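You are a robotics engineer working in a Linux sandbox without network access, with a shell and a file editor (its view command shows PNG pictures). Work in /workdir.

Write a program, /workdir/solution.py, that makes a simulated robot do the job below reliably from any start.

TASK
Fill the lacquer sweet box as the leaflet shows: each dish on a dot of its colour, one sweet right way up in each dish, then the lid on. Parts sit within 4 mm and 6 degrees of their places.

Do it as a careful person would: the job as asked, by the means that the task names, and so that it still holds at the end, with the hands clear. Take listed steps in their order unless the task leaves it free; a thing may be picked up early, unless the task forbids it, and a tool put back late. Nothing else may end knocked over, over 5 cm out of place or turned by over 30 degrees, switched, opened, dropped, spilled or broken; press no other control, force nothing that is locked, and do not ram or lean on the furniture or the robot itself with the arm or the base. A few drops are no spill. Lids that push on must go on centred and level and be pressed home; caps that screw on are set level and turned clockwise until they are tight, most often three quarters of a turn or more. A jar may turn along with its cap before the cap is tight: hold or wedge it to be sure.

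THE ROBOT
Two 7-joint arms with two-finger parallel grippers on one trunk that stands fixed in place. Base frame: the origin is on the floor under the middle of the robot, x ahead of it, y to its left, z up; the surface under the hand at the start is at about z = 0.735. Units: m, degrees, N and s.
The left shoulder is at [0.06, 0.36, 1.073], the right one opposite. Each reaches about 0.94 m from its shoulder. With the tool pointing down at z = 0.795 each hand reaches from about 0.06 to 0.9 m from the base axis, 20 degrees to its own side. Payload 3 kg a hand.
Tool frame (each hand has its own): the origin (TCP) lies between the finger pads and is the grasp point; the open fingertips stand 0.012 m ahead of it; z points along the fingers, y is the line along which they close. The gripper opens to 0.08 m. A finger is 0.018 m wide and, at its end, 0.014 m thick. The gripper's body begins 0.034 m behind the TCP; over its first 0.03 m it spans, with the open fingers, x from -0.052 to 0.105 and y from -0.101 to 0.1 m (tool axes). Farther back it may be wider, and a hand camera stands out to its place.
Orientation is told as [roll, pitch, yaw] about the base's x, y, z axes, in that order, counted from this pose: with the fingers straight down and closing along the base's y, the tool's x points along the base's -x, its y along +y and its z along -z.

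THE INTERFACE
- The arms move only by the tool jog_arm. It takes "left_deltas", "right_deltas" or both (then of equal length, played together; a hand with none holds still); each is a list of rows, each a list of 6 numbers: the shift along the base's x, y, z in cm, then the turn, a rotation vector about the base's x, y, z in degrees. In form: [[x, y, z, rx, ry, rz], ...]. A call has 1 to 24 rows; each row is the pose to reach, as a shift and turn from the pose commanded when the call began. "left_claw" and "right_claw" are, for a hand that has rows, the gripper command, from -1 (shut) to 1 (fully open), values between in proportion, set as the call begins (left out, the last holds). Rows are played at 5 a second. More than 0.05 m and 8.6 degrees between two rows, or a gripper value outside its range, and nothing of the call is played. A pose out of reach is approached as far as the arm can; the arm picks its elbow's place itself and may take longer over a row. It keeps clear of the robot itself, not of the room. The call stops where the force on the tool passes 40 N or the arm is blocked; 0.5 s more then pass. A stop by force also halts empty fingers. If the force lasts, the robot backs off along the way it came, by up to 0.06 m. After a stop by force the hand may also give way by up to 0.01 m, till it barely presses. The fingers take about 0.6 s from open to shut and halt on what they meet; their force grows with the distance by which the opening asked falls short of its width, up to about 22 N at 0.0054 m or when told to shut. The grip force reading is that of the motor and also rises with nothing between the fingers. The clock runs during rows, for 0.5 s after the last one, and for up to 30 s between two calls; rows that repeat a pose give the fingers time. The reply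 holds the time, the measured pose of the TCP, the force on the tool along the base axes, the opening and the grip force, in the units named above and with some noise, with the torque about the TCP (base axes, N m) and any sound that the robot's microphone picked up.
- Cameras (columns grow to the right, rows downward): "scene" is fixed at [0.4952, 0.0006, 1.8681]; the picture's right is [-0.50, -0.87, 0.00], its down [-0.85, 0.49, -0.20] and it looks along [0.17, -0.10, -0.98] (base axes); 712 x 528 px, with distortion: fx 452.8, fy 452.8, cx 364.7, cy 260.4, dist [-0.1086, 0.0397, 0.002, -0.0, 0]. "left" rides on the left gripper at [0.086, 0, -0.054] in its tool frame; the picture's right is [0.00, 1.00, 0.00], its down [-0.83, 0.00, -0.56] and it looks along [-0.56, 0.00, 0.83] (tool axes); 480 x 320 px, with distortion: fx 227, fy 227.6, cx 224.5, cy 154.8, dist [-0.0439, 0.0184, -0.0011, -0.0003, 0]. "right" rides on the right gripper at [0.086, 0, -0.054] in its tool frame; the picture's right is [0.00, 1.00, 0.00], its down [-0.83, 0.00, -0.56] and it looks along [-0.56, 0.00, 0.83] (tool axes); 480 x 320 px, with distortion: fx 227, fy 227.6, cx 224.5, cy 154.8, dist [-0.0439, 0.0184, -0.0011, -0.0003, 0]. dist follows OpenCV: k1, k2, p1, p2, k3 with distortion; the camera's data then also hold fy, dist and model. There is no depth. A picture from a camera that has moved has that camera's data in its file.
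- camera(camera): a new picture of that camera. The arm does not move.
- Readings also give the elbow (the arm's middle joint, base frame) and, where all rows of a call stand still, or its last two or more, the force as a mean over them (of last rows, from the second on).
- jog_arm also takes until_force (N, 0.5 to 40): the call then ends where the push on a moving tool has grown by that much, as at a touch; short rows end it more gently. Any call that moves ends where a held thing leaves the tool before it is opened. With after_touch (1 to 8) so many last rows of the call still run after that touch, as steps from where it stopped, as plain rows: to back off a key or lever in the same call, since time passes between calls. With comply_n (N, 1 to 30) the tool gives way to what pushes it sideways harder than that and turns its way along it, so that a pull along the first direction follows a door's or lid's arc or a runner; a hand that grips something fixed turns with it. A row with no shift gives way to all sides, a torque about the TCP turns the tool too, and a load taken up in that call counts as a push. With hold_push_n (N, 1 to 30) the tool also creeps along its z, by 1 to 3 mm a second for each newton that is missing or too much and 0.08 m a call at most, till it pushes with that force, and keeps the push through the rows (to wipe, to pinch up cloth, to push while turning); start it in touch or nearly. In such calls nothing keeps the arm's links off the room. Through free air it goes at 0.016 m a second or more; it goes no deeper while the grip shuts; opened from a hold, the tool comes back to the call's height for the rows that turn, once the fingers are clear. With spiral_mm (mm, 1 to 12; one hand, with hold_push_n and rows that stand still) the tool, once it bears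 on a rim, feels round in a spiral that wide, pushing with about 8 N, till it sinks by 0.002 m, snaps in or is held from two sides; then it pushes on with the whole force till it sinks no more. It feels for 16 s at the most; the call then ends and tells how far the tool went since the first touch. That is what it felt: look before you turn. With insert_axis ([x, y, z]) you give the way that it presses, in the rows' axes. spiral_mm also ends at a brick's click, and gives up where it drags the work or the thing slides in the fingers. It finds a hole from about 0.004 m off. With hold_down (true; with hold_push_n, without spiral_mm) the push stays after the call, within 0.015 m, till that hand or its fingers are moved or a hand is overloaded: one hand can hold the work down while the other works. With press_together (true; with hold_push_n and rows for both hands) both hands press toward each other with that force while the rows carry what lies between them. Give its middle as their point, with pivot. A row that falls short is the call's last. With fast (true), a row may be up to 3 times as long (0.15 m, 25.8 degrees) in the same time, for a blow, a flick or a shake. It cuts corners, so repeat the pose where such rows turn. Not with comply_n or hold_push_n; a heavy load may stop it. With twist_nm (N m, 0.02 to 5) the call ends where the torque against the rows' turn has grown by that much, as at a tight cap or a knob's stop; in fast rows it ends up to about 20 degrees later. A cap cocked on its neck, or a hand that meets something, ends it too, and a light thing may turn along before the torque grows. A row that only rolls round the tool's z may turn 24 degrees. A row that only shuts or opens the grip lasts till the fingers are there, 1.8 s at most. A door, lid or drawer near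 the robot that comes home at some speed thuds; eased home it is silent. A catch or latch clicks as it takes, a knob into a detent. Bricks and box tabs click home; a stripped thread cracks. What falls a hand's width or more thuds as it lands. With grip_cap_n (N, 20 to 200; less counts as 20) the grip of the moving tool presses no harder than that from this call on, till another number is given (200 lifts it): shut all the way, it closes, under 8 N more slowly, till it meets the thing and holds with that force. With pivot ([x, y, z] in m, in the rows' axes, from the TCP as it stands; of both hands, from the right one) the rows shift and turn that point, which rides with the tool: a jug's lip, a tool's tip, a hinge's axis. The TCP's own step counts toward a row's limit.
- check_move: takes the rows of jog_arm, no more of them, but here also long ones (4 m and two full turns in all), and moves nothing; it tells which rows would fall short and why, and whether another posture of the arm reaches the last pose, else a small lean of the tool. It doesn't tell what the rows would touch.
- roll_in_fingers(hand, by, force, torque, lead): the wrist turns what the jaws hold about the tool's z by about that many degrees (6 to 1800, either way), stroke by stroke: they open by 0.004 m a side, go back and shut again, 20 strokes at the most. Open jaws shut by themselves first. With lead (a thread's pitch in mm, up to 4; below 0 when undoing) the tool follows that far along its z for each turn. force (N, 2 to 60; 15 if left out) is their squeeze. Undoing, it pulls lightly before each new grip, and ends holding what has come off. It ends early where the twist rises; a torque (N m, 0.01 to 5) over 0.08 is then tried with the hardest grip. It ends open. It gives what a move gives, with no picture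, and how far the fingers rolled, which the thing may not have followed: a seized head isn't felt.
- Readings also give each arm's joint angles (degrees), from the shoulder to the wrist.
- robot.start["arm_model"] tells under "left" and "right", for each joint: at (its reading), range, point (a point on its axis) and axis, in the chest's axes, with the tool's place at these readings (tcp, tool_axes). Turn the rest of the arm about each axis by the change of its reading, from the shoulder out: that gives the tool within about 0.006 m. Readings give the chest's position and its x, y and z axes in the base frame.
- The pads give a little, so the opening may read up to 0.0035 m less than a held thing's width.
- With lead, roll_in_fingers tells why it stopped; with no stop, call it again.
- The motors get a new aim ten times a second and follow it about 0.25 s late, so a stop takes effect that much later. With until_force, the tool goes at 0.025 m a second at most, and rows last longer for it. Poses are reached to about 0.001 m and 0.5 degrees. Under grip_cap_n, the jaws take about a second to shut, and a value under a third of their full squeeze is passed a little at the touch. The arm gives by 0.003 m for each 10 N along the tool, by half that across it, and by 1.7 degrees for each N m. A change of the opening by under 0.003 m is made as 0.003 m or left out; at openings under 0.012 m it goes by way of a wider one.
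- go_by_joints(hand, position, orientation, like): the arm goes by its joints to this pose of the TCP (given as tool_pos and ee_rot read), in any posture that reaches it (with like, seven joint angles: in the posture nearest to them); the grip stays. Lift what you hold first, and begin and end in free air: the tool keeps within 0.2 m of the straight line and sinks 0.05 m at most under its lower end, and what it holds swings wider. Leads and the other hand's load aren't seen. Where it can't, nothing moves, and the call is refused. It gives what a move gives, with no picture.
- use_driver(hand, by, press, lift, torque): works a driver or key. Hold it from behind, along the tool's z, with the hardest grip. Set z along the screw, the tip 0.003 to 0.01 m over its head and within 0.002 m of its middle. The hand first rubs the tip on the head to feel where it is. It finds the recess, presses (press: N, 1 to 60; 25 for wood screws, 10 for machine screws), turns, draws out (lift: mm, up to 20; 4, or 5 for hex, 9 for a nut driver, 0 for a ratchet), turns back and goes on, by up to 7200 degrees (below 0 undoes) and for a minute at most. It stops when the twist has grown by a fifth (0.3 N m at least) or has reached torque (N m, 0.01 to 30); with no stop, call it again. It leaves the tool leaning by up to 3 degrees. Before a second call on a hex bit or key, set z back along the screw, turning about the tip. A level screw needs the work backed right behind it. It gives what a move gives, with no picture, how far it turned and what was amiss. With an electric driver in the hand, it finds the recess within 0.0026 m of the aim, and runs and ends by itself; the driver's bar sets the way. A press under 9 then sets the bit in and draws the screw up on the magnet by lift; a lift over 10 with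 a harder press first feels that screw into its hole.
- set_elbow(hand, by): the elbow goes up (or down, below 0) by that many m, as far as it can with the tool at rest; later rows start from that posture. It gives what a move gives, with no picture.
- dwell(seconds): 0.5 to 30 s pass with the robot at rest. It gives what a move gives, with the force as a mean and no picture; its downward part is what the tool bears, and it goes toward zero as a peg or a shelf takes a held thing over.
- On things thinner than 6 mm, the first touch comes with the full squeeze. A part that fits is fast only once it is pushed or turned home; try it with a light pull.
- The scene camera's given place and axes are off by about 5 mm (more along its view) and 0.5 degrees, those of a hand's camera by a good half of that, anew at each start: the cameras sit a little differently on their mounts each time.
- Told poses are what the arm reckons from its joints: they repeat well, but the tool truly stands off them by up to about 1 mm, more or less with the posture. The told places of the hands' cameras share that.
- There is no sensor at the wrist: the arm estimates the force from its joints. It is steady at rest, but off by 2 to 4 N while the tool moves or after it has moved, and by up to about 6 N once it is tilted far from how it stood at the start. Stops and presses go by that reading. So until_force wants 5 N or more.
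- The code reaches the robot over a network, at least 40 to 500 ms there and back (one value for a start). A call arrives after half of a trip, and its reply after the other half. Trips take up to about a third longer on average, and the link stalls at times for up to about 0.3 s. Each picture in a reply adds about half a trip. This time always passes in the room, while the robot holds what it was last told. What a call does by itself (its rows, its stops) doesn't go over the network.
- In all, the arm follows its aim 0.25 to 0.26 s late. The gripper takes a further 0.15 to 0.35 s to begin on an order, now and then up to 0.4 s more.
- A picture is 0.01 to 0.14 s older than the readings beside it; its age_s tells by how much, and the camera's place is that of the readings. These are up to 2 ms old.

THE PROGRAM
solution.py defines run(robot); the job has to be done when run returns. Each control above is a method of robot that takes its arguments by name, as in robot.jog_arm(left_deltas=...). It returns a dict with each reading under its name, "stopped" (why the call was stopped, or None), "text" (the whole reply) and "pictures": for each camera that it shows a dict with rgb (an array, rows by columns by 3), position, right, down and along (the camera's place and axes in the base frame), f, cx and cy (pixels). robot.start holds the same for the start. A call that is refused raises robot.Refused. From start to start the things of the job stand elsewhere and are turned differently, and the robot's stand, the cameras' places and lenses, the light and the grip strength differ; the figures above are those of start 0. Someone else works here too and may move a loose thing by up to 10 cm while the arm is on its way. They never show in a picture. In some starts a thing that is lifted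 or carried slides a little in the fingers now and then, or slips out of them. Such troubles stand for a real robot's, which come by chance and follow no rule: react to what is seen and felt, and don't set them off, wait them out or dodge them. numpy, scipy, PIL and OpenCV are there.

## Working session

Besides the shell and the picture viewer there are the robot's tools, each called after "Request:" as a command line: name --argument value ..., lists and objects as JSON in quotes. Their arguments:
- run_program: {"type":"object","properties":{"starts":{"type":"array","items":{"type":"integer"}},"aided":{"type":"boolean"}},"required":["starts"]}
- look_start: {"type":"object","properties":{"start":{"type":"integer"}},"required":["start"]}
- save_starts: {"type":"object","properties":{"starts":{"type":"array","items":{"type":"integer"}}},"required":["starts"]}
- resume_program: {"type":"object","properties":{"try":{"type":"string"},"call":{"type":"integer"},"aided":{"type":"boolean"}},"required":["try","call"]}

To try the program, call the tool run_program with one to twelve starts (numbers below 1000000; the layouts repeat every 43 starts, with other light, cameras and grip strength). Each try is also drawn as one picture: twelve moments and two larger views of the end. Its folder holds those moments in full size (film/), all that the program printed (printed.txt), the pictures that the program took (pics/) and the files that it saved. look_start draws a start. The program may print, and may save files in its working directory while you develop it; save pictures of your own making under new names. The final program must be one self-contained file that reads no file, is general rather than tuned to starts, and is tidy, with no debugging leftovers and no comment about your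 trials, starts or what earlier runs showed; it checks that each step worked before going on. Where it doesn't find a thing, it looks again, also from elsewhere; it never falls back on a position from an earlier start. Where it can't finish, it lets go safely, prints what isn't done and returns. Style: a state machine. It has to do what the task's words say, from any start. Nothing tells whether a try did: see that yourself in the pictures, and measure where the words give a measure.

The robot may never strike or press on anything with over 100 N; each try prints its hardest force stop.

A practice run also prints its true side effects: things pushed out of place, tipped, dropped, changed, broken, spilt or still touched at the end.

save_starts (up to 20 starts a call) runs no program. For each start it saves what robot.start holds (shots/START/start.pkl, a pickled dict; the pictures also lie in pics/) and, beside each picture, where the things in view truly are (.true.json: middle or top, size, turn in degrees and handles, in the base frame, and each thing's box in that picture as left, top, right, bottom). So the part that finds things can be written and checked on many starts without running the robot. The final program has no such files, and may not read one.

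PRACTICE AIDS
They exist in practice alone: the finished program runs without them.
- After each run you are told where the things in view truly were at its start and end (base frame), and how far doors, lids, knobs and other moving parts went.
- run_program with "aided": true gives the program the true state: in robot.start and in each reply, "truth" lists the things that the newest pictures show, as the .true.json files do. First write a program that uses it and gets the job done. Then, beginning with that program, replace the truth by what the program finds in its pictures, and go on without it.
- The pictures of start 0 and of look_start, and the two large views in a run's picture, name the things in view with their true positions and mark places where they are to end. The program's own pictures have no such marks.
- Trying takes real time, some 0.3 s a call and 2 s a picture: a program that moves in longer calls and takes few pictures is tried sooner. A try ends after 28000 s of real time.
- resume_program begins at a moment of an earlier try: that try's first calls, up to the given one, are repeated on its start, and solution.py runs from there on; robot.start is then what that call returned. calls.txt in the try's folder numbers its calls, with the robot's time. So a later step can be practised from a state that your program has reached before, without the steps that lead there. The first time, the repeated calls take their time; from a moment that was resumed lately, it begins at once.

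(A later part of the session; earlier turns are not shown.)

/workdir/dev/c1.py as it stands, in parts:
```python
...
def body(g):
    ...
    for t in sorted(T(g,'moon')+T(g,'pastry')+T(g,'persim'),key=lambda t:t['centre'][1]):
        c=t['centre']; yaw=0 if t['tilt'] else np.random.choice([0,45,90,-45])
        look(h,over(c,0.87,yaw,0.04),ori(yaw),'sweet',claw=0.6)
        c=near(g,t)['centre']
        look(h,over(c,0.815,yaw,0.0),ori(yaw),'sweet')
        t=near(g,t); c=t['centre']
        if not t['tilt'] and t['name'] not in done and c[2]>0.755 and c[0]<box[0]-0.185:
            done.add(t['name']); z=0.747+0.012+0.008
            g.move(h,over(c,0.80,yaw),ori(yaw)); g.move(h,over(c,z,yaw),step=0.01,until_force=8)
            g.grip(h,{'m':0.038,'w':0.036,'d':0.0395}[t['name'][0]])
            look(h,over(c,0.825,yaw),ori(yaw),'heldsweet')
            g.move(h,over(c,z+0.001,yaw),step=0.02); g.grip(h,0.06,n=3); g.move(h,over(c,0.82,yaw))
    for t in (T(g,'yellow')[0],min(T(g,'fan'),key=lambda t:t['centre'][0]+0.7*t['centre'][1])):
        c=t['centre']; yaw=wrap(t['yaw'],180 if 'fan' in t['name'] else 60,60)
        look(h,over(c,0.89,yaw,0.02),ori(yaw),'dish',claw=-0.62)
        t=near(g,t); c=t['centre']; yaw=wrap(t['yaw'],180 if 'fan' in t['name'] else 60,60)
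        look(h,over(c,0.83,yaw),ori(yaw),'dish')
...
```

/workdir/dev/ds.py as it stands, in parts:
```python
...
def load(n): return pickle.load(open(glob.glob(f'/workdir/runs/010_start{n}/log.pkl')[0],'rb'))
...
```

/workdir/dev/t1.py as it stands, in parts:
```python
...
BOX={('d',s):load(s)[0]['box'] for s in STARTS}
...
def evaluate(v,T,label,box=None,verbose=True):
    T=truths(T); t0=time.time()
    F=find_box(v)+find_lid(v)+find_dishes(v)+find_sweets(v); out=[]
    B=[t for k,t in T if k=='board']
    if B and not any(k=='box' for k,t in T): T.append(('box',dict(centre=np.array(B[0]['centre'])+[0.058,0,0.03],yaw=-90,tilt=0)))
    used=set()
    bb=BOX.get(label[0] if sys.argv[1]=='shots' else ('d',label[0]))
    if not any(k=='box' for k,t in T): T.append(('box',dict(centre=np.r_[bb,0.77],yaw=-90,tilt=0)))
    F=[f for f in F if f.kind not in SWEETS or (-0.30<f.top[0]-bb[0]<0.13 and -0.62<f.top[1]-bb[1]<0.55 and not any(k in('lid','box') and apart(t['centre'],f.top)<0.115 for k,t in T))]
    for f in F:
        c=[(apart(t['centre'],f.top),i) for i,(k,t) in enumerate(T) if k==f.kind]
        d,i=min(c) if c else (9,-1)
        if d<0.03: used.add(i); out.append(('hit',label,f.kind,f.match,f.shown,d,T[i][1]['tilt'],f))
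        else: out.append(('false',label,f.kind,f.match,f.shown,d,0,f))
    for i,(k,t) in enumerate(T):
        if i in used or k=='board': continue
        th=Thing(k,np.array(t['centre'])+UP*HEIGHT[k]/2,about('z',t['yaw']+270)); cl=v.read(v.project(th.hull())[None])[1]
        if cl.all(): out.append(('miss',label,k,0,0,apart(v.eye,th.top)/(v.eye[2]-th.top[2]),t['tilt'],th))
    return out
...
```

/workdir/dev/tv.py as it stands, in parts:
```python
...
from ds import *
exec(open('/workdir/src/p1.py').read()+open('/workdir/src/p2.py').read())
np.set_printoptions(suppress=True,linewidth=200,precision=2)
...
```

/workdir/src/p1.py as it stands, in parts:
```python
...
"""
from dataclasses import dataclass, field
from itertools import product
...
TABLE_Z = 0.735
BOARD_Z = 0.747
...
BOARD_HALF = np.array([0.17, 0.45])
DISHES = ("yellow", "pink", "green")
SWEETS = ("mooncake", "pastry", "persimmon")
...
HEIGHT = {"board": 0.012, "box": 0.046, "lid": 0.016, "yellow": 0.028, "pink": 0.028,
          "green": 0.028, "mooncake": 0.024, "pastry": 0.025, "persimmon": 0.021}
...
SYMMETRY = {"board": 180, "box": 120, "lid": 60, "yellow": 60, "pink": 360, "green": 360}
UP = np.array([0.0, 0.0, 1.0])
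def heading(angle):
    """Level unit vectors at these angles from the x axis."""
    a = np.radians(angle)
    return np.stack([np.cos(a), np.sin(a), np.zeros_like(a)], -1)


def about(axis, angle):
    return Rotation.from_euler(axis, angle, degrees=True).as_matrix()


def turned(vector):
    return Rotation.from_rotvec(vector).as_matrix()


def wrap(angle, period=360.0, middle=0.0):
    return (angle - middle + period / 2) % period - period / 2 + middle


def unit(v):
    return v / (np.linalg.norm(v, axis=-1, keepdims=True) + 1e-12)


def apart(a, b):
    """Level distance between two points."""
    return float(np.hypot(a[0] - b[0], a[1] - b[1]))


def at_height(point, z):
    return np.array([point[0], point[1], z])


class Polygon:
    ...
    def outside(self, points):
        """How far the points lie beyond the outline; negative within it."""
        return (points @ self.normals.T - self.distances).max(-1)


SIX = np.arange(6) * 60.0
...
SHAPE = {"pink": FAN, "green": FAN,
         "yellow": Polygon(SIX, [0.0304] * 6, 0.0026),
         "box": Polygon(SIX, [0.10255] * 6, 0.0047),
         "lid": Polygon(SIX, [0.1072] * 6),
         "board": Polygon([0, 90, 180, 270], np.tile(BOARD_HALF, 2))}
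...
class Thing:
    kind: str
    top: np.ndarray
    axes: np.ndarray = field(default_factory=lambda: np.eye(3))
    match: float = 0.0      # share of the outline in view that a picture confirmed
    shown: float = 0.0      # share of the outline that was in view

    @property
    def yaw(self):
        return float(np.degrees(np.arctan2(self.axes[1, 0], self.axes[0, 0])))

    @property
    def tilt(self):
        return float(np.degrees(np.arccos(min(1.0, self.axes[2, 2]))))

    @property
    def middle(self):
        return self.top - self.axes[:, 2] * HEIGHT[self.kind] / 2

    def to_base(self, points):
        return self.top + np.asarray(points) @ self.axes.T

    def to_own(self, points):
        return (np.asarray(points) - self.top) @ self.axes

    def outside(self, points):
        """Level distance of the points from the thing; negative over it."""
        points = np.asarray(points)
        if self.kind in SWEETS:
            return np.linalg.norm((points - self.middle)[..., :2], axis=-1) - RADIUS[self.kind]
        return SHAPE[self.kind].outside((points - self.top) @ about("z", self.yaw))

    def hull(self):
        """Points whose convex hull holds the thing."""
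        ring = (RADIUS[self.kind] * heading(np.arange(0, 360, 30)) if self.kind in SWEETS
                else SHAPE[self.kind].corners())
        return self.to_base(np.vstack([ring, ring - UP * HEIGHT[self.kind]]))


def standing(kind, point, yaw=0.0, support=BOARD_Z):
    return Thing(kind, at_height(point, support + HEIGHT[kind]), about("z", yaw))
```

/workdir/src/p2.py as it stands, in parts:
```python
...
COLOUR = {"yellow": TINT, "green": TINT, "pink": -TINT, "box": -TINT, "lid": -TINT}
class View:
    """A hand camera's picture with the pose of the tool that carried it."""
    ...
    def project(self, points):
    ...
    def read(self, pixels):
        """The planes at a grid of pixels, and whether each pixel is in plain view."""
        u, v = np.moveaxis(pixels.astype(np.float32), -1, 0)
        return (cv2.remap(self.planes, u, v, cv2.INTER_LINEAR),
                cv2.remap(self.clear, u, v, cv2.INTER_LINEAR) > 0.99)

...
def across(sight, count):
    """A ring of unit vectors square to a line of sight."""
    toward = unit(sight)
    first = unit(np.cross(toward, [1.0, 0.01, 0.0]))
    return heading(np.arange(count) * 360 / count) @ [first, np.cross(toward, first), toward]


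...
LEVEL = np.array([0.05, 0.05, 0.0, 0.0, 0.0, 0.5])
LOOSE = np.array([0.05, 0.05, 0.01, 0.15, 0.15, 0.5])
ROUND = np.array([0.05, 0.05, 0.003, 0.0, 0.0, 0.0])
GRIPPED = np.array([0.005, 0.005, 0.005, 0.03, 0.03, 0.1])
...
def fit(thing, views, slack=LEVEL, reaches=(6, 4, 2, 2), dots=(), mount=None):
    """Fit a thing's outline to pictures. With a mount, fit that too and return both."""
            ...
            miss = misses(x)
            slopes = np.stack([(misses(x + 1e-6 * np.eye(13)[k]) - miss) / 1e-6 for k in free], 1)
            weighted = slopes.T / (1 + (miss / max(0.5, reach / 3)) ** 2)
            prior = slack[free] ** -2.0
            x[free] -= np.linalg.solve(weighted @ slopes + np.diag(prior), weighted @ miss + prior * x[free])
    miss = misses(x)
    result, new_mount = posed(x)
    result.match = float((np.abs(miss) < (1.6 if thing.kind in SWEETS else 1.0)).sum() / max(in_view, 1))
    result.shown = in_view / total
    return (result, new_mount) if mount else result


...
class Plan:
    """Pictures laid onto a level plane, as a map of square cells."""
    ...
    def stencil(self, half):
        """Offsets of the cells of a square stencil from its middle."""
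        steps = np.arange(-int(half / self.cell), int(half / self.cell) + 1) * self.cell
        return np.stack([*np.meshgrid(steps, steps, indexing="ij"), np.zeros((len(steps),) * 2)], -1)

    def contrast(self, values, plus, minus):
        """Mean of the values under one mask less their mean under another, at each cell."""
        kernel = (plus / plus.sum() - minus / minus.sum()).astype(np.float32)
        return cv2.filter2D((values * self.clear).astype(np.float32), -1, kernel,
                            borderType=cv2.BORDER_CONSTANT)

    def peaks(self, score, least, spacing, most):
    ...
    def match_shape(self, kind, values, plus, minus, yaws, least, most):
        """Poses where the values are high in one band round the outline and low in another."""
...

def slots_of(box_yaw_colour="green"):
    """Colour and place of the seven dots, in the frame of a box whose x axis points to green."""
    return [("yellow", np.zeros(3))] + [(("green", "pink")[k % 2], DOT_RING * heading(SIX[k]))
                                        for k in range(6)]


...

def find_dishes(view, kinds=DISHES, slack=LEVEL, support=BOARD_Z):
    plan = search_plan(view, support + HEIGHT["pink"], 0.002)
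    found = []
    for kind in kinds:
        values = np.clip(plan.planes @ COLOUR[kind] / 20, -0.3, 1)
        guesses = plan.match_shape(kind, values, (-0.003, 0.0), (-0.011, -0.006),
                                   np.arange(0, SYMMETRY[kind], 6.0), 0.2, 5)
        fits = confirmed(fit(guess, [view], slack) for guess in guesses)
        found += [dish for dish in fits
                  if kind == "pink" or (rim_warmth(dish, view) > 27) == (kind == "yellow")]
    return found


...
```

```bash
cd /workdir; python3 - <<'E'
import pickle,numpy as np
for s in (0,7,20,33):
    S=pickle.load(open(f'shots/{s}/start.pkl','rb')); m=S['arm_model']
    if s==0: print([k for k in S]); print(m['right'])
    print(S['chest position'],S['right_tool_pos'],S['left_tool_pos'],S['right_ee_rot'])
L=pickle.load(open('runs/010_start17/log.pkl','rb'))
for l in L[9:13]+L[30:]: print(l['state']['right_tool_pos'],l['state']['right_ee_rot'],l['state']['right_joint angles'])
E
cat runs/010_start57/out.txt | head -60 | cut -c1-200
```

```text
['stopped', 'text', 'clock', 'left_tool_pos', 'left_ee_rot', 'left_ft_force', 'left_ft_torque', 'left_opening', 'left_finger_force', 'left_joint angles', 'left_elbow', 'right_tool_pos', 'right_ee_rot', 'right_ft_force', 'right_ft_torque', 'right_opening', 'right_finger_force', 'right_joint angles', 'right_elbow', 'chest position', 'chest axes', 'pictures', 'arm_model']
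{'at': [4.84, -2.3, 3.48, 129.48, 0.17, 52.82, 8.19], 'range': [[-164.0, 164.0], [-99.0, 99.0], [-164.0, 164.0], [6.0, 174.0], [-164.0, 164.0], [-33.0, 179.0], [-209.0, 119.0]], 'point': [[0.06, -0.36, 0.0], [0.06, -0.36, 0.0], [0.0474, -0.3611, 0.3157], [0.129, -0.3491, 0.319], [0.481, -0.298, 0.1526], [0.481, -0.298, 0.1526], [0.5681, -0.2855, 0.0456]], 'axis': [[0.0, 0.0, 1.0], [-0.0844, 0.9964, 0.0], [-0.0399, -0.0034, 0.9992], [-0.1448, 0.9895, -0.0024], [0.7884, 0.1139, -0.6045], [-0.143, 0.9897, -0.0001], [-0.0001, -0.0001, -1.0]], 'slides': [False, False, False, False, False, False, False], 'tcp': [0.5681, -0.2855, -0.0544], 'tool_axes': [[-1.0, -0.0005, 0.0002], [-0.0005, 1.0, -0.0001], [-0.0001, -0.0001, -1.0]]}
[-0.0001, 0.0, 1.073] [0.568, -0.2856, 1.0186] [0.5732, 0.1956, 1.0888] [0.0, 0.0, 0.0]
[-0.0, 0.0001, 1.0731] [0.4654, -0.2299, 1.0326] [0.6522, 0.1726, 1.0273] [0.0, -0.1, 0.0]
[-0.0, 0.0001, 1.073] [0.4725, -0.2702, 1.038] [0.6491, 0.1992, 1.0919] [0.0, 0.0, 0.0]
[0.0, 0.0001, 1.0729] [0.6129, -0.2299, 1.0322] [0.5162, 0.2025, 1.06] [0.0, 0.0, 0.0]
[0.6983, -0.2799, 0.8704] [0.0, 0.0, -75.0] [13.0, 31.1, -6.2, 106.1, 4.6, 43.1, 79.2]
[0.6982, -0.2804, 0.8994] [0.2, 0.0, 0.1] [0.9, 28.2, 6.7, 105.9, -4.1, 46.2, 9.6]
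[0.6981, -0.2794, 0.8505] [-0.1, -0.1, 90.2] [-12.5, 35.0, 21.1, 105.7, -17.8, 42.4, -71.7]
[0.6783, -0.2805, 0.8792] [-0.2, 0.0, 179.7] [-29.1, 34.1, 39.1, 109.8, -28.9, 46.3, -154.0]
[0.5152, -0.1604, 0.8897] [0.2, 0.0, 39.0] [-2.7, 9.8, 25.7, 137.9, -7.3, 33.5, -10.1]
[0.4996, -0.1733, 0.8302] [0.2, 0.0, 38.9] [-0.9, 16.4, 21.8, 141.2, -14.4, 24.2, -5.7]
[0.6986, -0.2803, 0.8306] [-0.1, 0.2, 90.1] [-15.4, 38.2, 24.2, 105.1, -22.8, 41.4, -68.6]
[0.5459, -0.0301, 0.8906] [0.2, 0.0, 90.2] [1.3, 25.0, 33.7, 118.5, -20.3, 42.3, -42.5]
[0.5459, -0.0501, 0.8296] [0.0, 0.0, 89.7] [2.8, 30.5, 29.1, 120.4, -25.5, 35.0, -39.9]
[0.667, -0.3337, 0.8308] [0.0, 0.4, 149.9] [-32.3, 36.9, 35.7, 113.1, -33.2, 40.1, -125.8]
grip 0.038 -> 0.038 0.1 [-1.7, 1.0, 5.1] None
grip 0.06 -> 0.06 0.5 [-0.8, -1.6, 0.3] None
grip 0.05 -> 0.0494 0.0 [-1.0, 0.5, -0.5] None
STOP stopped in row 4 (right hand): the force on the tool passed its limit at 40 N (the readings are from after the stop); the commanded pose is now the measured one
grip 0.015 -> 0.0144 0.0 [-0.6, -0.8, 1.5] None
grip 0.05 -> 0.0327 0.1 [-1.2, 0.1, 1.3] None
grip 0.015 -> 0.0156 0.0 [-1.5, -0.3, 1.2] None
```

```bash
cd /workdir; python3 - <<'E'
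s=open('src/p2.py').read()
i=s.index('def slots_of')
s=s[:i]+'''# Colour and place of the box's dots; the box's x axis points to a green one.
DOTS = [("yellow", np.zeros(3))] + [(("green", "pink")[k % 2], DOT_RING * heading(SIX[k])) for k in range(6)]


def confirmed(things, least):
    """The things that their pictures bear out, best first, one to a place."""
    kept = []
    for thing in sorted(things, key=lambda t: -t.match * t.shown):
        if (thing.match > least and thing.shown > 0.45
                and all(other.outside(thing.middle) > 0.008 for other in kept)):
            kept.append(thing)
    return kept


def search_plan(view, z, cell):
    """A plan of the part of a level plane that a picture shows best."""
    ahead = view.axes[:, 2] * (z - view.eye[2]) / min(view.axes[2, 2], -0.3)
    half = np.clip(1.1 * np.linalg.norm(ahead), 0.18, 0.45)
    return Plan([view], view.eye + ahead, (half, half), z, cell)


def find_box(view):
    plan = search_plan(view, BOARD_Z + HEIGHT["box"], 0.003)
    guesses = plan.match_shape("box", np.clip(-plan.tint / 30, 0, 1), (-0.005, 0.0), (-0.02, -0.01),
                               np.arange(-30, 30, 4.0), 0.2, 2)
    fits = []
    for guess in guesses:
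        rim = fit(guess, [view], reaches=(8, 5, 3))
        fits += [fit(Thing("box", rim.top, about("z", turn) @ rim.axes), [view], dots=DOTS)
                 for turn in (0, 60)]
    return confirmed(fits, 0.35)[:1]


def find_lid(view, support=BOARD_Z):
    plan = search_plan(view, support + HEIGHT["lid"], 0.004)
    guesses = plan.match_shape("lid", np.clip(-plan.tint / 25, 0, 1), (-0.04, 0.0), (0.008, 0.02),
                               np.arange(-30, 30, 5.0), 0.35, 2)
    return confirmed([fit(guess, [view], reaches=(12, 8, 4, 2, 2)) for guess in guesses], 0.38)[:1]


def find_board(views, near):
    plan = Plan(views, near, (0.45, 0.75), BOARD_Z, 0.01)
    guess = plan.match_shape("board", np.clip(plan.warmth / 20, 0, 1), (-0.03, 0.0), (0.005, 0.03),
                             np.arange(-30, 31, 2.0), -np.inf, 1)[0]
    return fit(guess, views, reaches=(14, 8, 4, 3))


def find_dishes(view, kinds=DISHES, slack=UPRIGHT, support=BOARD_Z):
    plan = search_plan(view, support + HEIGHT["pink"], 0.002)
    guesses = []
    for kind in kinds:
        values = np.clip(plan.planes @ COLOUR[kind] / 16, -0.3, 1)
        guesses += plan.match_shape(kind, values, (-0.003, 0.0), (-0.011, -0.006),
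                                    np.arange(0, SYMMETRY[kind], 6.0), 0.15, 6)
    return confirmed([fit(guess, [view], slack) for guess in guesses], 0.55)


def sweet_kind(middle, view):
    """Tell by its colours which sweet, if any, lies at this place."""
    points = middle + np.sqrt(np.linspace(0.01, 1, 16))[:, None, None] * 0.016 * across(view.eye - middle, 32)
    planes, clear = view.read(view.project(points))
    if clear.mean() < 0.8:
        return None
    tint, warmth, light = planes[clear].T
    hue = tint / (light + 3)
    if 6 < np.median(warmth) < 36 and -0.1 < np.median(hue) < 0.35 and np.percentile(hue, 2) < -0.3:
        return "pastry"
    if np.median(warmth) > 42 and -0.8 < np.median(hue) < -0.1:
        calyx = (np.percentile(hue, 95) - np.median(hue)
                 - np.percentile(warmth, 5) / np.percentile(warmth, 70))
        return "persimmon" if calyx > -0.62 else "mooncake"
    return None


def resting_poses(kind, point, board):
    """How a sweet may lie near a point: on the board, aslant on its edge, or on the table."""
    shape = SHAPE["board"]
    beyond = shape.normals @ board.to_own(point) - shape.distances
    overhang, outward = beyond.max(), board.axes @ shape.normals[beyond.argmax()]
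    poses = []
    if overhang < 0.012:
        poses.append(standing(kind, point))
    if -0.004 < overhang < 0.03:
        axes = turned(np.cross(UP, outward) * np.arctan2(0.007, np.clip(overhang, 0.009, 0.019)))
        middle = at_height(point, TABLE_Z + 0.007 + HEIGHT[kind] / 2)
        poses.append(Thing(kind, middle + axes[:, 2] * HEIGHT[kind] / 2, axes))
    if overhang > 0.012:
        poses.append(standing(kind, point, support=TABLE_Z))
    return poses


def fit_sweet(kind, point, view, board, slack=ROUND):
    """The sweet that shows at a point: by its red dot if a pastry, else by its middle."""
    fits = []
    for pose in resting_poses(kind, point, board):
        mark = pose.top if kind == "pastry" else pose.middle
        pose.top += view.eye + (point - view.eye) * (mark[2] - view.eye[2]) / (point[2] - view.eye[2]) - mark
        fits.append(fit(pose, [view], slack, (10, 6, 3, 2)))

    def merit(sweet):
        overhang = board.outside(sweet.middle)
        low, high = ((0.003, 0.022) if sweet.tilt > 5 else
                     (-1.0, 0.003) if sweet.top[2] - HEIGHT[kind] > TABLE_Z + 0.006 else (0.017, 1.0))
        return sweet.match - 50 * max(low - overhang, overhang - high, 0.0)

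    return max(fits, key=merit)


def find_sweets(view, board, slack=ROUND):
    plan = search_plan(view, BOARD_Z + 0.012, 0.002)
    radius = np.linalg.norm(plan.stencil(0.038), axis=-1)
    hue = plan.tint / (plan.light + 3)
    orange = np.clip((plan.warmth - 12 * hue - 42) / 12, 0, 1) * (hue > -0.9) * (hue < 0.1)
    score = plan.contrast(orange, radius < 0.02, (radius > 0.03) & (radius < 0.038))
    marks = [("persimmon", plan.points[cell]) for cell in plan.peaks(score, 0.25, 0.035, 12)]
    plan = search_plan(view, BOARD_Z + HEIGHT["pastry"], 0.0015)
    radius = np.linalg.norm(plan.stencil(0.015), axis=-1)
    ring = (radius > 0.009) & (radius < 0.015)
    red = np.clip(-plan.tint / (plan.light + 3), 0, 1)
    score = plan.contrast(red, radius < 0.004, ring)
    score -= 4 * cv2.filter2D(red, -1, ring.astype(np.float32) / ring.sum())
    marks += [("pastry", plan.points[cell]) for cell in plan.peaks(score, 0.3, 0.035, 8)]
    found = []
    for guess, point in marks:
        if apart(point, view.eye) > 1.25 * (view.eye[2] - point[2]):
            continue
        sweet = fit_sweet(guess, point, view, board, slack)
        kind = sweet_kind(sweet.middle, view)
        if kind == "mooncake" and guess == "persimmon":
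            found.append(fit_sweet(kind, sweet.middle, view, board, slack))
        elif kind == guess:
            found.append(sweet)
    return confirmed(found, 0.45)
'''
s=s.replace("ROUND = np.array([0.05, 0.05, 0.003, 0.0, 0.0, 0.0])","UPRIGHT = np.array([0.05, 0.05, 0.005, 0.0, 0.0, 0.5])\nROUND = np.array([0.05, 0.05, 0.0003, 0.0, 0.0, 0.0])")
open('src/p2.py','w').write(s)
s=open('dev/t1.py').read()
s=s.replace("    F=find_box(v)+find_lid(v)+find_dishes(v)+find_sweets(v); out=[]","    bb=BOX.get(label[0] if sys.argv[1]=='shots' else ('d',label[0]))\n    F=find_box(v)+find_lid(v)+find_dishes(v)+find_sweets(v,standing('board',bb-[0.058,0],support=TABLE_Z)); out=[]")
s=s.replace("apart(t['centre'],f.top),i","apart(t['centre'],f.middle),i")
open('dev/t1.py','w').write(s)
E
cd dev; (python3 t1.py ds > /tmp/o1 2>&1 &  python3 t1.py shots > /tmp/o2 2>&1; wait); cat /tmp/o1 /tmp/o2
```

```text
s/pic 1.3076507912741766
box hits 25 match pct [0.69 0.7  0.81 0.85] d mm [0.76 1.22 1.77]
   miss 0 []
   false 0 []
lid hits 22 match pct [0.4  0.46 0.56 0.62] d mm [0.8  1.32 2.3 ]
   miss 0 []
   false 0 []
yellow hits 20 match pct [0.69 0.71 0.89 0.92] d mm [0.71 2.95 4.62]
   miss 0 []
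   false 0 []
pink hits 28 match pct [0.56 0.61 0.78 0.86] d mm [1.77 4.59 8.66]
   miss 3 [((4, 30), 1.8, 0), ((16, 30), 1.8, 0), ((17, 30), 1.9, 0)]
   false 2 [((25, 7), 0.64, 0.55, [0.76, -0.18]), ((33, 7), 0.66, 0.53, [0.76, -0.08])]
green hits 44 match pct [0.64 0.66 0.79 0.87] d mm [1.35 5.48 7.51]
   miss 0 []
   false 0 []
mooncake hits 53 match pct [0.75 0.81 0.88 0.94] d mm [0.53 1.02 4.82]
   miss 10 [((25, 8), 1.0, 0), ((33, 18), 1.3, 0), ((33, 21), 1.3, 0), ((33, 15), 1.3, 0), ((4, 24), 1.4, 0), ((4, 18), 1.6, 0), ((25, 18), 1.9, 0), ((16, 24), 2.1, 36)]
   false 0 []
pastry hits 49 match pct [0.51 0.58 0.69 0.81] d mm [0.88 1.45 2.63]
   miss 8 [((17, 33), 0.6, 41), ((17, 30), 0.9, 41), ((17, 15), 1.3, 0), ((16, 18), 1.6, 0), ((57, 15), 1.9, 0), ((57, 18), 1.9, 0), ((57, 15), 2.4, 39), ((57, 18), 2.4, 39)]
   false 0 []
persimmon hits 21 match pct [0.62 0.65 0.75 0.85] d mm [0.7  1.56 1.73]
   miss 0 []
   false 2 [((25, 8), 0.58, 1.0, [0.56, -0.56]), ((4, 21), 0.61, 0.85, [0.63, -0.61])]
s/pic 2.4608465751012165
box hits 75 match pct [0.48 0.57 0.68 0.75] d mm [4.02 7.09 9.2 ]
   miss 0 []
   false 0 []
lid hits 44 match pct [0.41 0.44 0.54 0.59] d mm [ 4.21 10.23 21.34]
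   miss 0 []
   false 0 []
yellow hits 69 match pct [0.58 0.64 0.7  0.78] d mm [3.72 6.24 9.53]
   miss 6 [((18, 'right'), 0.6, 0), ((15, 'right'), 0.6, 0), ((12, 'right'), 0.6, 0), ((22, 'right'), 0.7, 0), ((8, 'right'), 0.8, 0), ((1, 'left'), 0.9, 0)]
   false 7 [((33, 'left'), 0.63, 1.0, [0.75, 0.1]), ((44, 'right'), 0.73, 0.8, [0.55, 0.11]), ((31, 'left'), 0.6, 0.93, [0.84, 0.1]), ((9, 'right'), 0.65, 0.83, [0.59, -0.0]), ((26, 'left'), 0.74, 0.65, [0.55, 0.1]), ((34, 'right'), 0.83, 0.51, [0.54, -0.0])]
pink hits 180 match pct [0.57 0.67 0.76 0.83] d mm [ 4.42  8.85 13.13]
   miss 18 [((14, 'left'), 1.2, 0), ((18, 'right'), 1.5, 0), ((15, 'right'), 1.6, 0), ((23, 'right'), 1.6, 0), ((12, 'right'), 1.6, 0), ((39, 'right'), 1.7, 0), ((5, 'right'), 1.7, 0), ((40, 'right'), 1.8, 0)]
   false 0 []
green hits 175 match pct [0.59 0.66 0.74 0.82] d mm [ 5.05  9.67 17.27]
   miss 19 [((43, 'left'), 0.8, 0), ((42, 'left'), 0.8, 0), ((43, 'left'), 1.0, 0), ((37, 'left'), 1.0, 0), ((21, 'right'), 1.0, 0), ((33, 'left'), 1.0, 0), ((30, 'left'), 1.1, 0), ((42, 'left'), 1.2, 0)]
   false 3 [((17, 'right'), 0.56, 0.61, [0.49, -0.06]), ((5, 'right'), 0.59, 0.54, [0.87, -0.02]), ((26, 'right'), 0.56, 0.54, [0.48, 0.09])]
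mooncake hits 92 match pct [0.77 0.83 0.9  0.94] d mm [ 3.59  6.48 10.4 ]
   miss 2 [((5, 'right'), 0.9, 0), ((9, 'right'), 1.0, 31)]
   false 1 [((20, 'right'), 0.83, 1.0, [0.62, -0.36])]
pastry hits 100 match pct [0.57 0.66 0.78 0.82] d mm [ 3.42  5.74 13.06]
   miss 0 []
   false 0 []
persimmon hits 40 match pct [0.74 0.81 0.88 0.91] d mm [3.11 5.87 7.1 ]
   miss 1 [((20, 'right'), 0.8, 0)]
   false 6 [((5, 'right'), 0.81, 1.0, [0.58, -0.63]), ((9, 'right'), 0.67, 1.0, [0.57, -0.69]), ((1, 'left'), 0.48, 1.0, [0.72, 0.21]), ((14, 'left'), 0.46, 1.0, [0.82, 0.11]), ((14, 'left'), 0.46, 1.0, [0.82, 0.17]), ((24, 'left'), 0.46, 1.0, [0.82, 0.22])]
```

```bash
cd /workdir; python3 - <<'E'
s=open('src/p2.py').read()
s=s.replace("def find_dishes(view, kinds=DISHES, slack=UPRIGHT, support=BOARD_Z):","def find_dishes(view, kinds=DISHES, slack=LEVEL, support=BOARD_Z):")
s=s.replace("key=lambda t: -t.match * t.shown):","key=lambda t: -t.evidence):")
s=s.replace("    result.shown = in_view / total\n","    result.shown = in_view / total\n    result.evidence = result.match * in_view\n")
s=s.replace("return confirmed([fit(guess, [view], slack) for guess in guesses], 0.55)","fits = [fit(guess, [view], slack) for guess in guesses]\n    return confirmed([dish for dish in fits if dish.shown > 0.65], 0.55)")
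open('src/p2.py','w').write(s)
s=open('src/p1.py').read()
s=s.replace("that was in view\n","that was in view\n    evidence: float = 0.0   # number of outline points confirmed\n")
s=s.replace('''    def to_base(self''','''    @property
    def foot(self):
        return self.top - self.axes[:, 2] * HEIGHT[self.kind]

    def to_base(self''')
s=s.replace("from dataclasses import dataclass, field","from dataclasses import dataclass, field, replace")
open('src/p1.py','w').write(s)
E
cat > src/p3.py <<'E'


# ---------------------------------------------------------------- the arms

DOWNWARD = np.diag([-1.0, 1.0, -1.0])       # the tool's axes at no roll, pitch or yaw
TIP = 0.012                                 # from the TCP to the fingertips
TRAVEL_Z = 0.845
WRIST_BACK, WRIST_SIDE, ARM_LENGTH = 0.207, 0.088, 0.7145
WRIST_PLAY = 158.0                          # yaw to either side of the wrist's middle


@dataclass
class Pose:
    """A pose of the tool. The yaw is not wrapped, as the wrist cannot turn round and round.

    Pitch leans the fingers away from the camera, roll leans them along the line of closing.
    """
    point: np.ndarray
    yaw: float = 0.0
    pitch: float = 0.0
    roll: float = 0.0

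    @property
    def angles(self):
        return np.array([self.yaw, self.pitch, self.roll])

    @property
    def axes(self):
        return Rotation.from_euler("ZYX", self.angles * [1, -1, 1], degrees=True).as_matrix() @ DOWNWARD

    def at(self, z):
        return replace(self, point=at_height(self.point, z))

    def shifted(self, shift):
        return replace(self, point=self.point + shift)


def pose_of(point, axes, near_yaw):
    yaw, pitch, roll = Rotation.from_matrix(axes @ DOWNWARD).as_euler("ZYX", degrees=True)
    return Pose(np.array(point, float), wrap(yaw, 360, near_yaw), -pitch, roll)


class Arm:
    def __init__(self, robot, name, readings):
        self.robot, self.name, self.readings = robot, name, readings
        self.side = 1 if name == "left" else -1
        start = robot.start
        self.shoulder = (np.array(start["chest position"])
                         + np.array(start["arm_model"][name]["point"][1]) @ np.array(start["chest axes"]))
        picture, pose = start["pictures"][name], self.pose
        camera = Rotation.from_matrix(np.array([picture[k] for k in ("right", "down", "along")]).T)
        self.mount = ((np.array(picture["position"]) - pose.point) @ pose.axes,
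                      pose.axes.T @ camera.as_matrix())
        self.calibrated = False

    def reading(self, name):
        return self.readings[f"{self.name}_{name}"]

    @property
    def pose(self):
        point = self.reading("tool_pos")
        axes = Rotation.from_euler("xyz", self.reading("ee_rot"), degrees=True).as_matrix() @ DOWNWARD
        return pose_of(point, axes, self.middle_yaw(point))

    def middle_yaw(self, point):
        """The tool's yaw with the last joint in the middle of its range."""
        x, y = np.asarray(point)[:2] - self.shoulder[:2]
        return np.degrees(np.arctan2(y, x)) - 45 * self.side

    def reaches(self, pose):
        along = pose.axes[:, 2]
        wrist = pose.point - WRIST_BACK * along - self.shoulder
        length = np.hypot(np.linalg.norm(np.cross(wrist, along)) - WRIST_SIDE, wrist @ along)
        return length < ARM_LENGTH and abs(pose.yaw - self.middle_yaw(pose.point)) < WRIST_PLAY

    def within_reach(self, pose):
        """The pose, drawn toward the shoulder as far as it takes to reach it."""
        inward = 0.005 * unit((self.shoulder - pose.point) * [1, 1, 0])
        for _ in range(80):
            if self.reaches(pose):
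                break
            pose = pose.shifted(inward)
        return pose

    def jog(self, rows, opening=None, **options):
        options[f"{self.name}_deltas"] = [[float(v) for v in row] for row in rows]
        if opening is not None:
            options[f"{self.name}_claw"] = float(np.clip(opening / 0.04 - 1, -1, 1))
        reply = self.robot.jog_arm(**options)
        self.readings.update(reply)
        return reply["stopped"]

    def move(self, goal, opening=None, step=0.04, touch=None):
        """Go straight to a pose. True if it got there, False if something stopped it."""
        options = {} if touch is None else {"until_force": touch}
        while True:
            now = self.pose
            shift, turn = goal.point - now.point, goal.angles - now.angles
            count = int(max(np.linalg.norm(shift) / step, np.abs(turn).sum() / 8)) + 1
            rows = []
            for share in np.arange(1, min(count, 20) + 1) / count:
                axes = Pose(None, *(now.angles + share * turn)).axes
                rows.append([*(100 * share * shift),
                             *Rotation.from_matrix(axes @ now.axes.T).as_rotvec(degrees=True)])
            if self.jog(rows + rows[-1:] * (count <= 20), opening, **options):
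                return False
            if count <= 20:
                return True

    def rise(self, z, opening=None):
        return self.pose.point[2] > z - 0.003 or self.move(self.pose.at(z), opening, step=0.02)

    def travel(self, goal, opening=None):
        """Go to a pose over the top of everything on the board."""
        if not self.rise(TRAVEL_Z):
            return False
        if goal.point[2] < TRAVEL_Z - 0.02 and not self.move(goal.at(TRAVEL_Z), opening):
            return False
        return self.move(goal, opening)

    def grip(self, opening):
        self.jog([[0.0] * 6] * 4, opening)

    def park(self):
        self.travel(Pose(self.shoulder + [0.34, 0.13 * self.side, -0.09]))

    def view(self, picture):
        pose = self.pose
        return View(picture, pose.point, pose.axes, self.reading("opening"), self.mount)

    def look(self):
        return self.view(self.robot.camera(camera=self.name)["pictures"][self.name])


# ---------------------------------------------------------------- planning

@dataclass
class Grip:
    """A way to hold a thing."""
    name: str
    offset: np.ndarray      # of the TCP from the thing's top, in its frame
    yaws: tuple             # of the tool against the thing
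    approach: float         # opening before and after
    closed: float           # opening asked for
    holds: tuple            # openings that show the thing is held
    leans: list


def leans(pitches, rolls):
    pairs = product({0, *pitches, *(-p for p in pitches)}, {0, *rolls, *(-r for r in rolls)})
    return sorted(pairs, key=lambda pair: lean_cost(*pair))


def lean_cost(pitch, roll):
    return abs(pitch) + 2.5 * abs(roll)


def spreading(kind):
    """Both fingers inside the dish, spread against two parallel walls."""
    yaws = tuple(SIX + 30) if kind == "yellow" else (90.0, 270.0)
    return Grip("spread", -0.001 * UP, yaws, 0.012, 0.05, (0.024, 0.038), leans((5, 10, 14), (3, 6, 8, 10)))


def pinches(kind):
    """One wall of the dish between the fingers; this allows a long lean."""
    shape = SHAPE[kind]
    corners = shape.corners(shape.wall / 2, -0.005)
    return [Grip("pinch", (corners[k] + corners[(k + 1) % len(corners)]) / 2, (angle + 90, angle + 270),
                 0.024, 0.0, (0.0008, 0.007), leans((8, 15, 20, 25, 30), (4,)))
            for k, angle in enumerate(shape.angles)]


SOFT_OPENING = {"mooncake": 0.0395, "pastry": 0.036, "persimmon": 0.0395}
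TIPS_OVER_FOOT = {"mooncake": 0.012, "pastry": 0.009, "persimmon": 0.008}


def around(sweet, board):
    """A light grip round a sweet; one that lies aslant is taken along the line that it tilts about."""
    z, yaws = sweet.foot[2] + TIPS_OVER_FOOT[sweet.kind] + TIP, tuple(np.arange(0, 360, 15.0))
    if is_aslant(sweet, board):
        z = max(BOARD_Z + 0.002 + TIP, sweet.middle[2] + 0.007)
        beyond = SHAPE["board"].normals @ board.to_own(sweet.middle) - SHAPE["board"].distances
        outward = board.yaw + SHAPE["board"].angles[beyond.argmax()]
        yaws = (outward, outward + 180)
    return Grip("around", at_height(sweet.middle, z) - sweet.top, yaws, 0.062, SOFT_OPENING[sweet.kind],
                (0.0, 0.05), leans((5, 10, 15, 20), (4, 8)))


def is_aslant(sweet, board):
    return sweet.tilt > 8 or 0.001 < board.outside(sweet.middle) < 0.017


KNOB = Grip("knob", 0.014 * UP, tuple(np.arange(0, 360, 30.0)), 0.055, 0.0, (0.02, 0.032), leans((5, 10), ()))
KNOB_RADIUS, KNOB_HEIGHT = 0.014, 0.027

BODY = np.array([*product(np.linspace(-0.052, 0.105, 17), np.linspace(-0.1, 0.1, 21), (-0.034,)),
                 *product((-0.06, 0.12), np.linspace(-0.1, 0.1, 5), (-0.07, -0.12))])
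FINGER = np.array([*product((-0.009, 0.0, 0.009), (0.0, 0.007, 0.014), (TIP, -0.004)),
                   *product((-0.01, 0.0, 0.01), (0.02, 0.028), (-0.02,))])


def yaw_of(thing):
    return 0.0 if thing.kind in SWEETS else thing.yaw


def grasp_pose(arm, thing, grip, yaw, pitch, roll):
    """The pose that takes this grip, with the tool at this yaw against the thing."""
    point = thing.top + about("z", yaw_of(thing)) @ grip.offset
    return Pose(point, wrap(yaw_of(thing) + yaw, 360, arm.middle_yaw(point)), pitch, roll)


class Room:
    """What a hand has to keep clear of."""

    def __init__(self, board, things):
        self.board, self.things = board, things

    def clearance(self, pose, opening, but=()):
        """The least distance between the hand and any thing, counted up to 15 mm."""
        fingers = np.vstack([(FINGER + [0, opening / 2, 0]) * [1, side, 1] for side in (-1, 1)])
        points = pose.point + np.vstack([BODY, fingers]) @ pose.axes.T
        z = points[:, 2]
        gaps = [0.015, z.min() - TABLE_Z, np.maximum(self.board.outside(points), z - BOARD_Z).min()]
        behind = self.board.to_own(points)[:, 0] - BOARD_HALF[0]
        # the leaflet leans back from behind the board
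        gaps.append(np.maximum(0.023 - behind, np.minimum(z - 0.79, (z - TABLE_Z) / 2 + 0.02 - behind)).min())
        for thing in self.things:
            if any(thing is other for other in but) or apart(thing.top, pose.point) > 0.3:
                continue
            beyond = thing.outside(points)
            if thing.kind == "box":
                beyond = np.abs(beyond + 0.0025) - 0.004
            if thing.kind == "lid":
                knob = np.linalg.norm((points - thing.top)[:, :2], axis=1) - KNOB_RADIUS
                gaps.append(np.maximum(knob, z - thing.top[2] - KNOB_HEIGHT).min())
            gaps.append(np.maximum(beyond, z - thing.hull()[:, 2].max()).min())
        return min(gaps)

    def is_free(self, thing, but):
        """Whether a thing could stand there, wholly on the board and apart from the rest."""
        rim = thing.hull()
        rim = np.vstack([rim, (rim + np.roll(rim, 1, 0)) / 2, thing.top])
        return self.board.outside(rim).max() < -0.008 and all(
            other.outside(rim).min() > 0.015 and thing.outside(other.hull()).min() > 0.015
            for other in self.things if other is not but and apart(other.top, thing.top) < 0.3)


@dataclass
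class Carry:
    """One thing taken from where it is to a goal."""
    arm: Arm
    thing: Thing
    grip: Grip
    yaw: float          # of the tool against the thing, as it is taken
    place: Pose         # of the tool at the goal
    goal: Thing
    slot: int           # of the box; None for a place on the board
    cost: float

    @property
    def pick(self):
        return grasp_pose(self.arm, self.thing, self.grip, self.yaw, self.place.pitch, self.place.roll)


def pose_cost(arm, room, pose, opening, but):
    """How awkward a pose is; None if it cannot be taken."""
    if not arm.reaches(pose):
        return None
    gap = room.clearance(pose, opening, but)
    if gap < 0.0009:
        return None
    return 1500 * max(0.0, 0.008 - gap) + (abs(pose.yaw - arm.middle_yaw(pose.point)) / 80) ** 2


def plan_carry(arm, room, thing, grip, goal, slot, release=None):
    """The least awkward way to take a thing to a goal so that it arrives level, or None."""
    best = None
    for pitch, roll in grip.leans:
        lean = lean_cost(pitch, roll)
        if best and lean > best.cost:
            break
        picks = [(pose_cost(arm, room, grasp_pose(arm, thing, grip, yaw, pitch, roll), grip.approach, [thing]), yaw)
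                 for yaw in grip.yaws]
        picks = [pick for pick in picks if pick[0] is not None]
        if thing.kind in SWEETS:
            options = product(sorted(picks)[:1], np.arange(0, 360, 15.0))
        else:
            repeats = np.arange(0, 360, SYMMETRY[thing.kind])
            options = [(pick, pick[1] + repeat) for pick in picks for repeat in repeats]
        for (pick_cost, yaw), goal_yaw in options:
            place = grasp_pose(arm, goal, grip, goal_yaw, pitch, roll)
            if thing.kind in SWEETS:
                place = Pose(at_height(goal.top, release(pitch, roll)), place.yaw, pitch, roll)
            place_cost = pose_cost(arm, room, place, min(grip.approach, 0.05), [thing])
            if place_cost is None:
                continue
            pick_yaw = grasp_pose(arm, thing, grip, yaw, pitch, roll).yaw
            cost = lean + pick_cost + place_cost + abs(place.yaw - pick_yaw) / 120
            if best is None or cost < best.cost:
                best = Carry(arm, thing, grip, yaw, place, goal, slot, cost)
    return best
E
```

```text
(no output)
```

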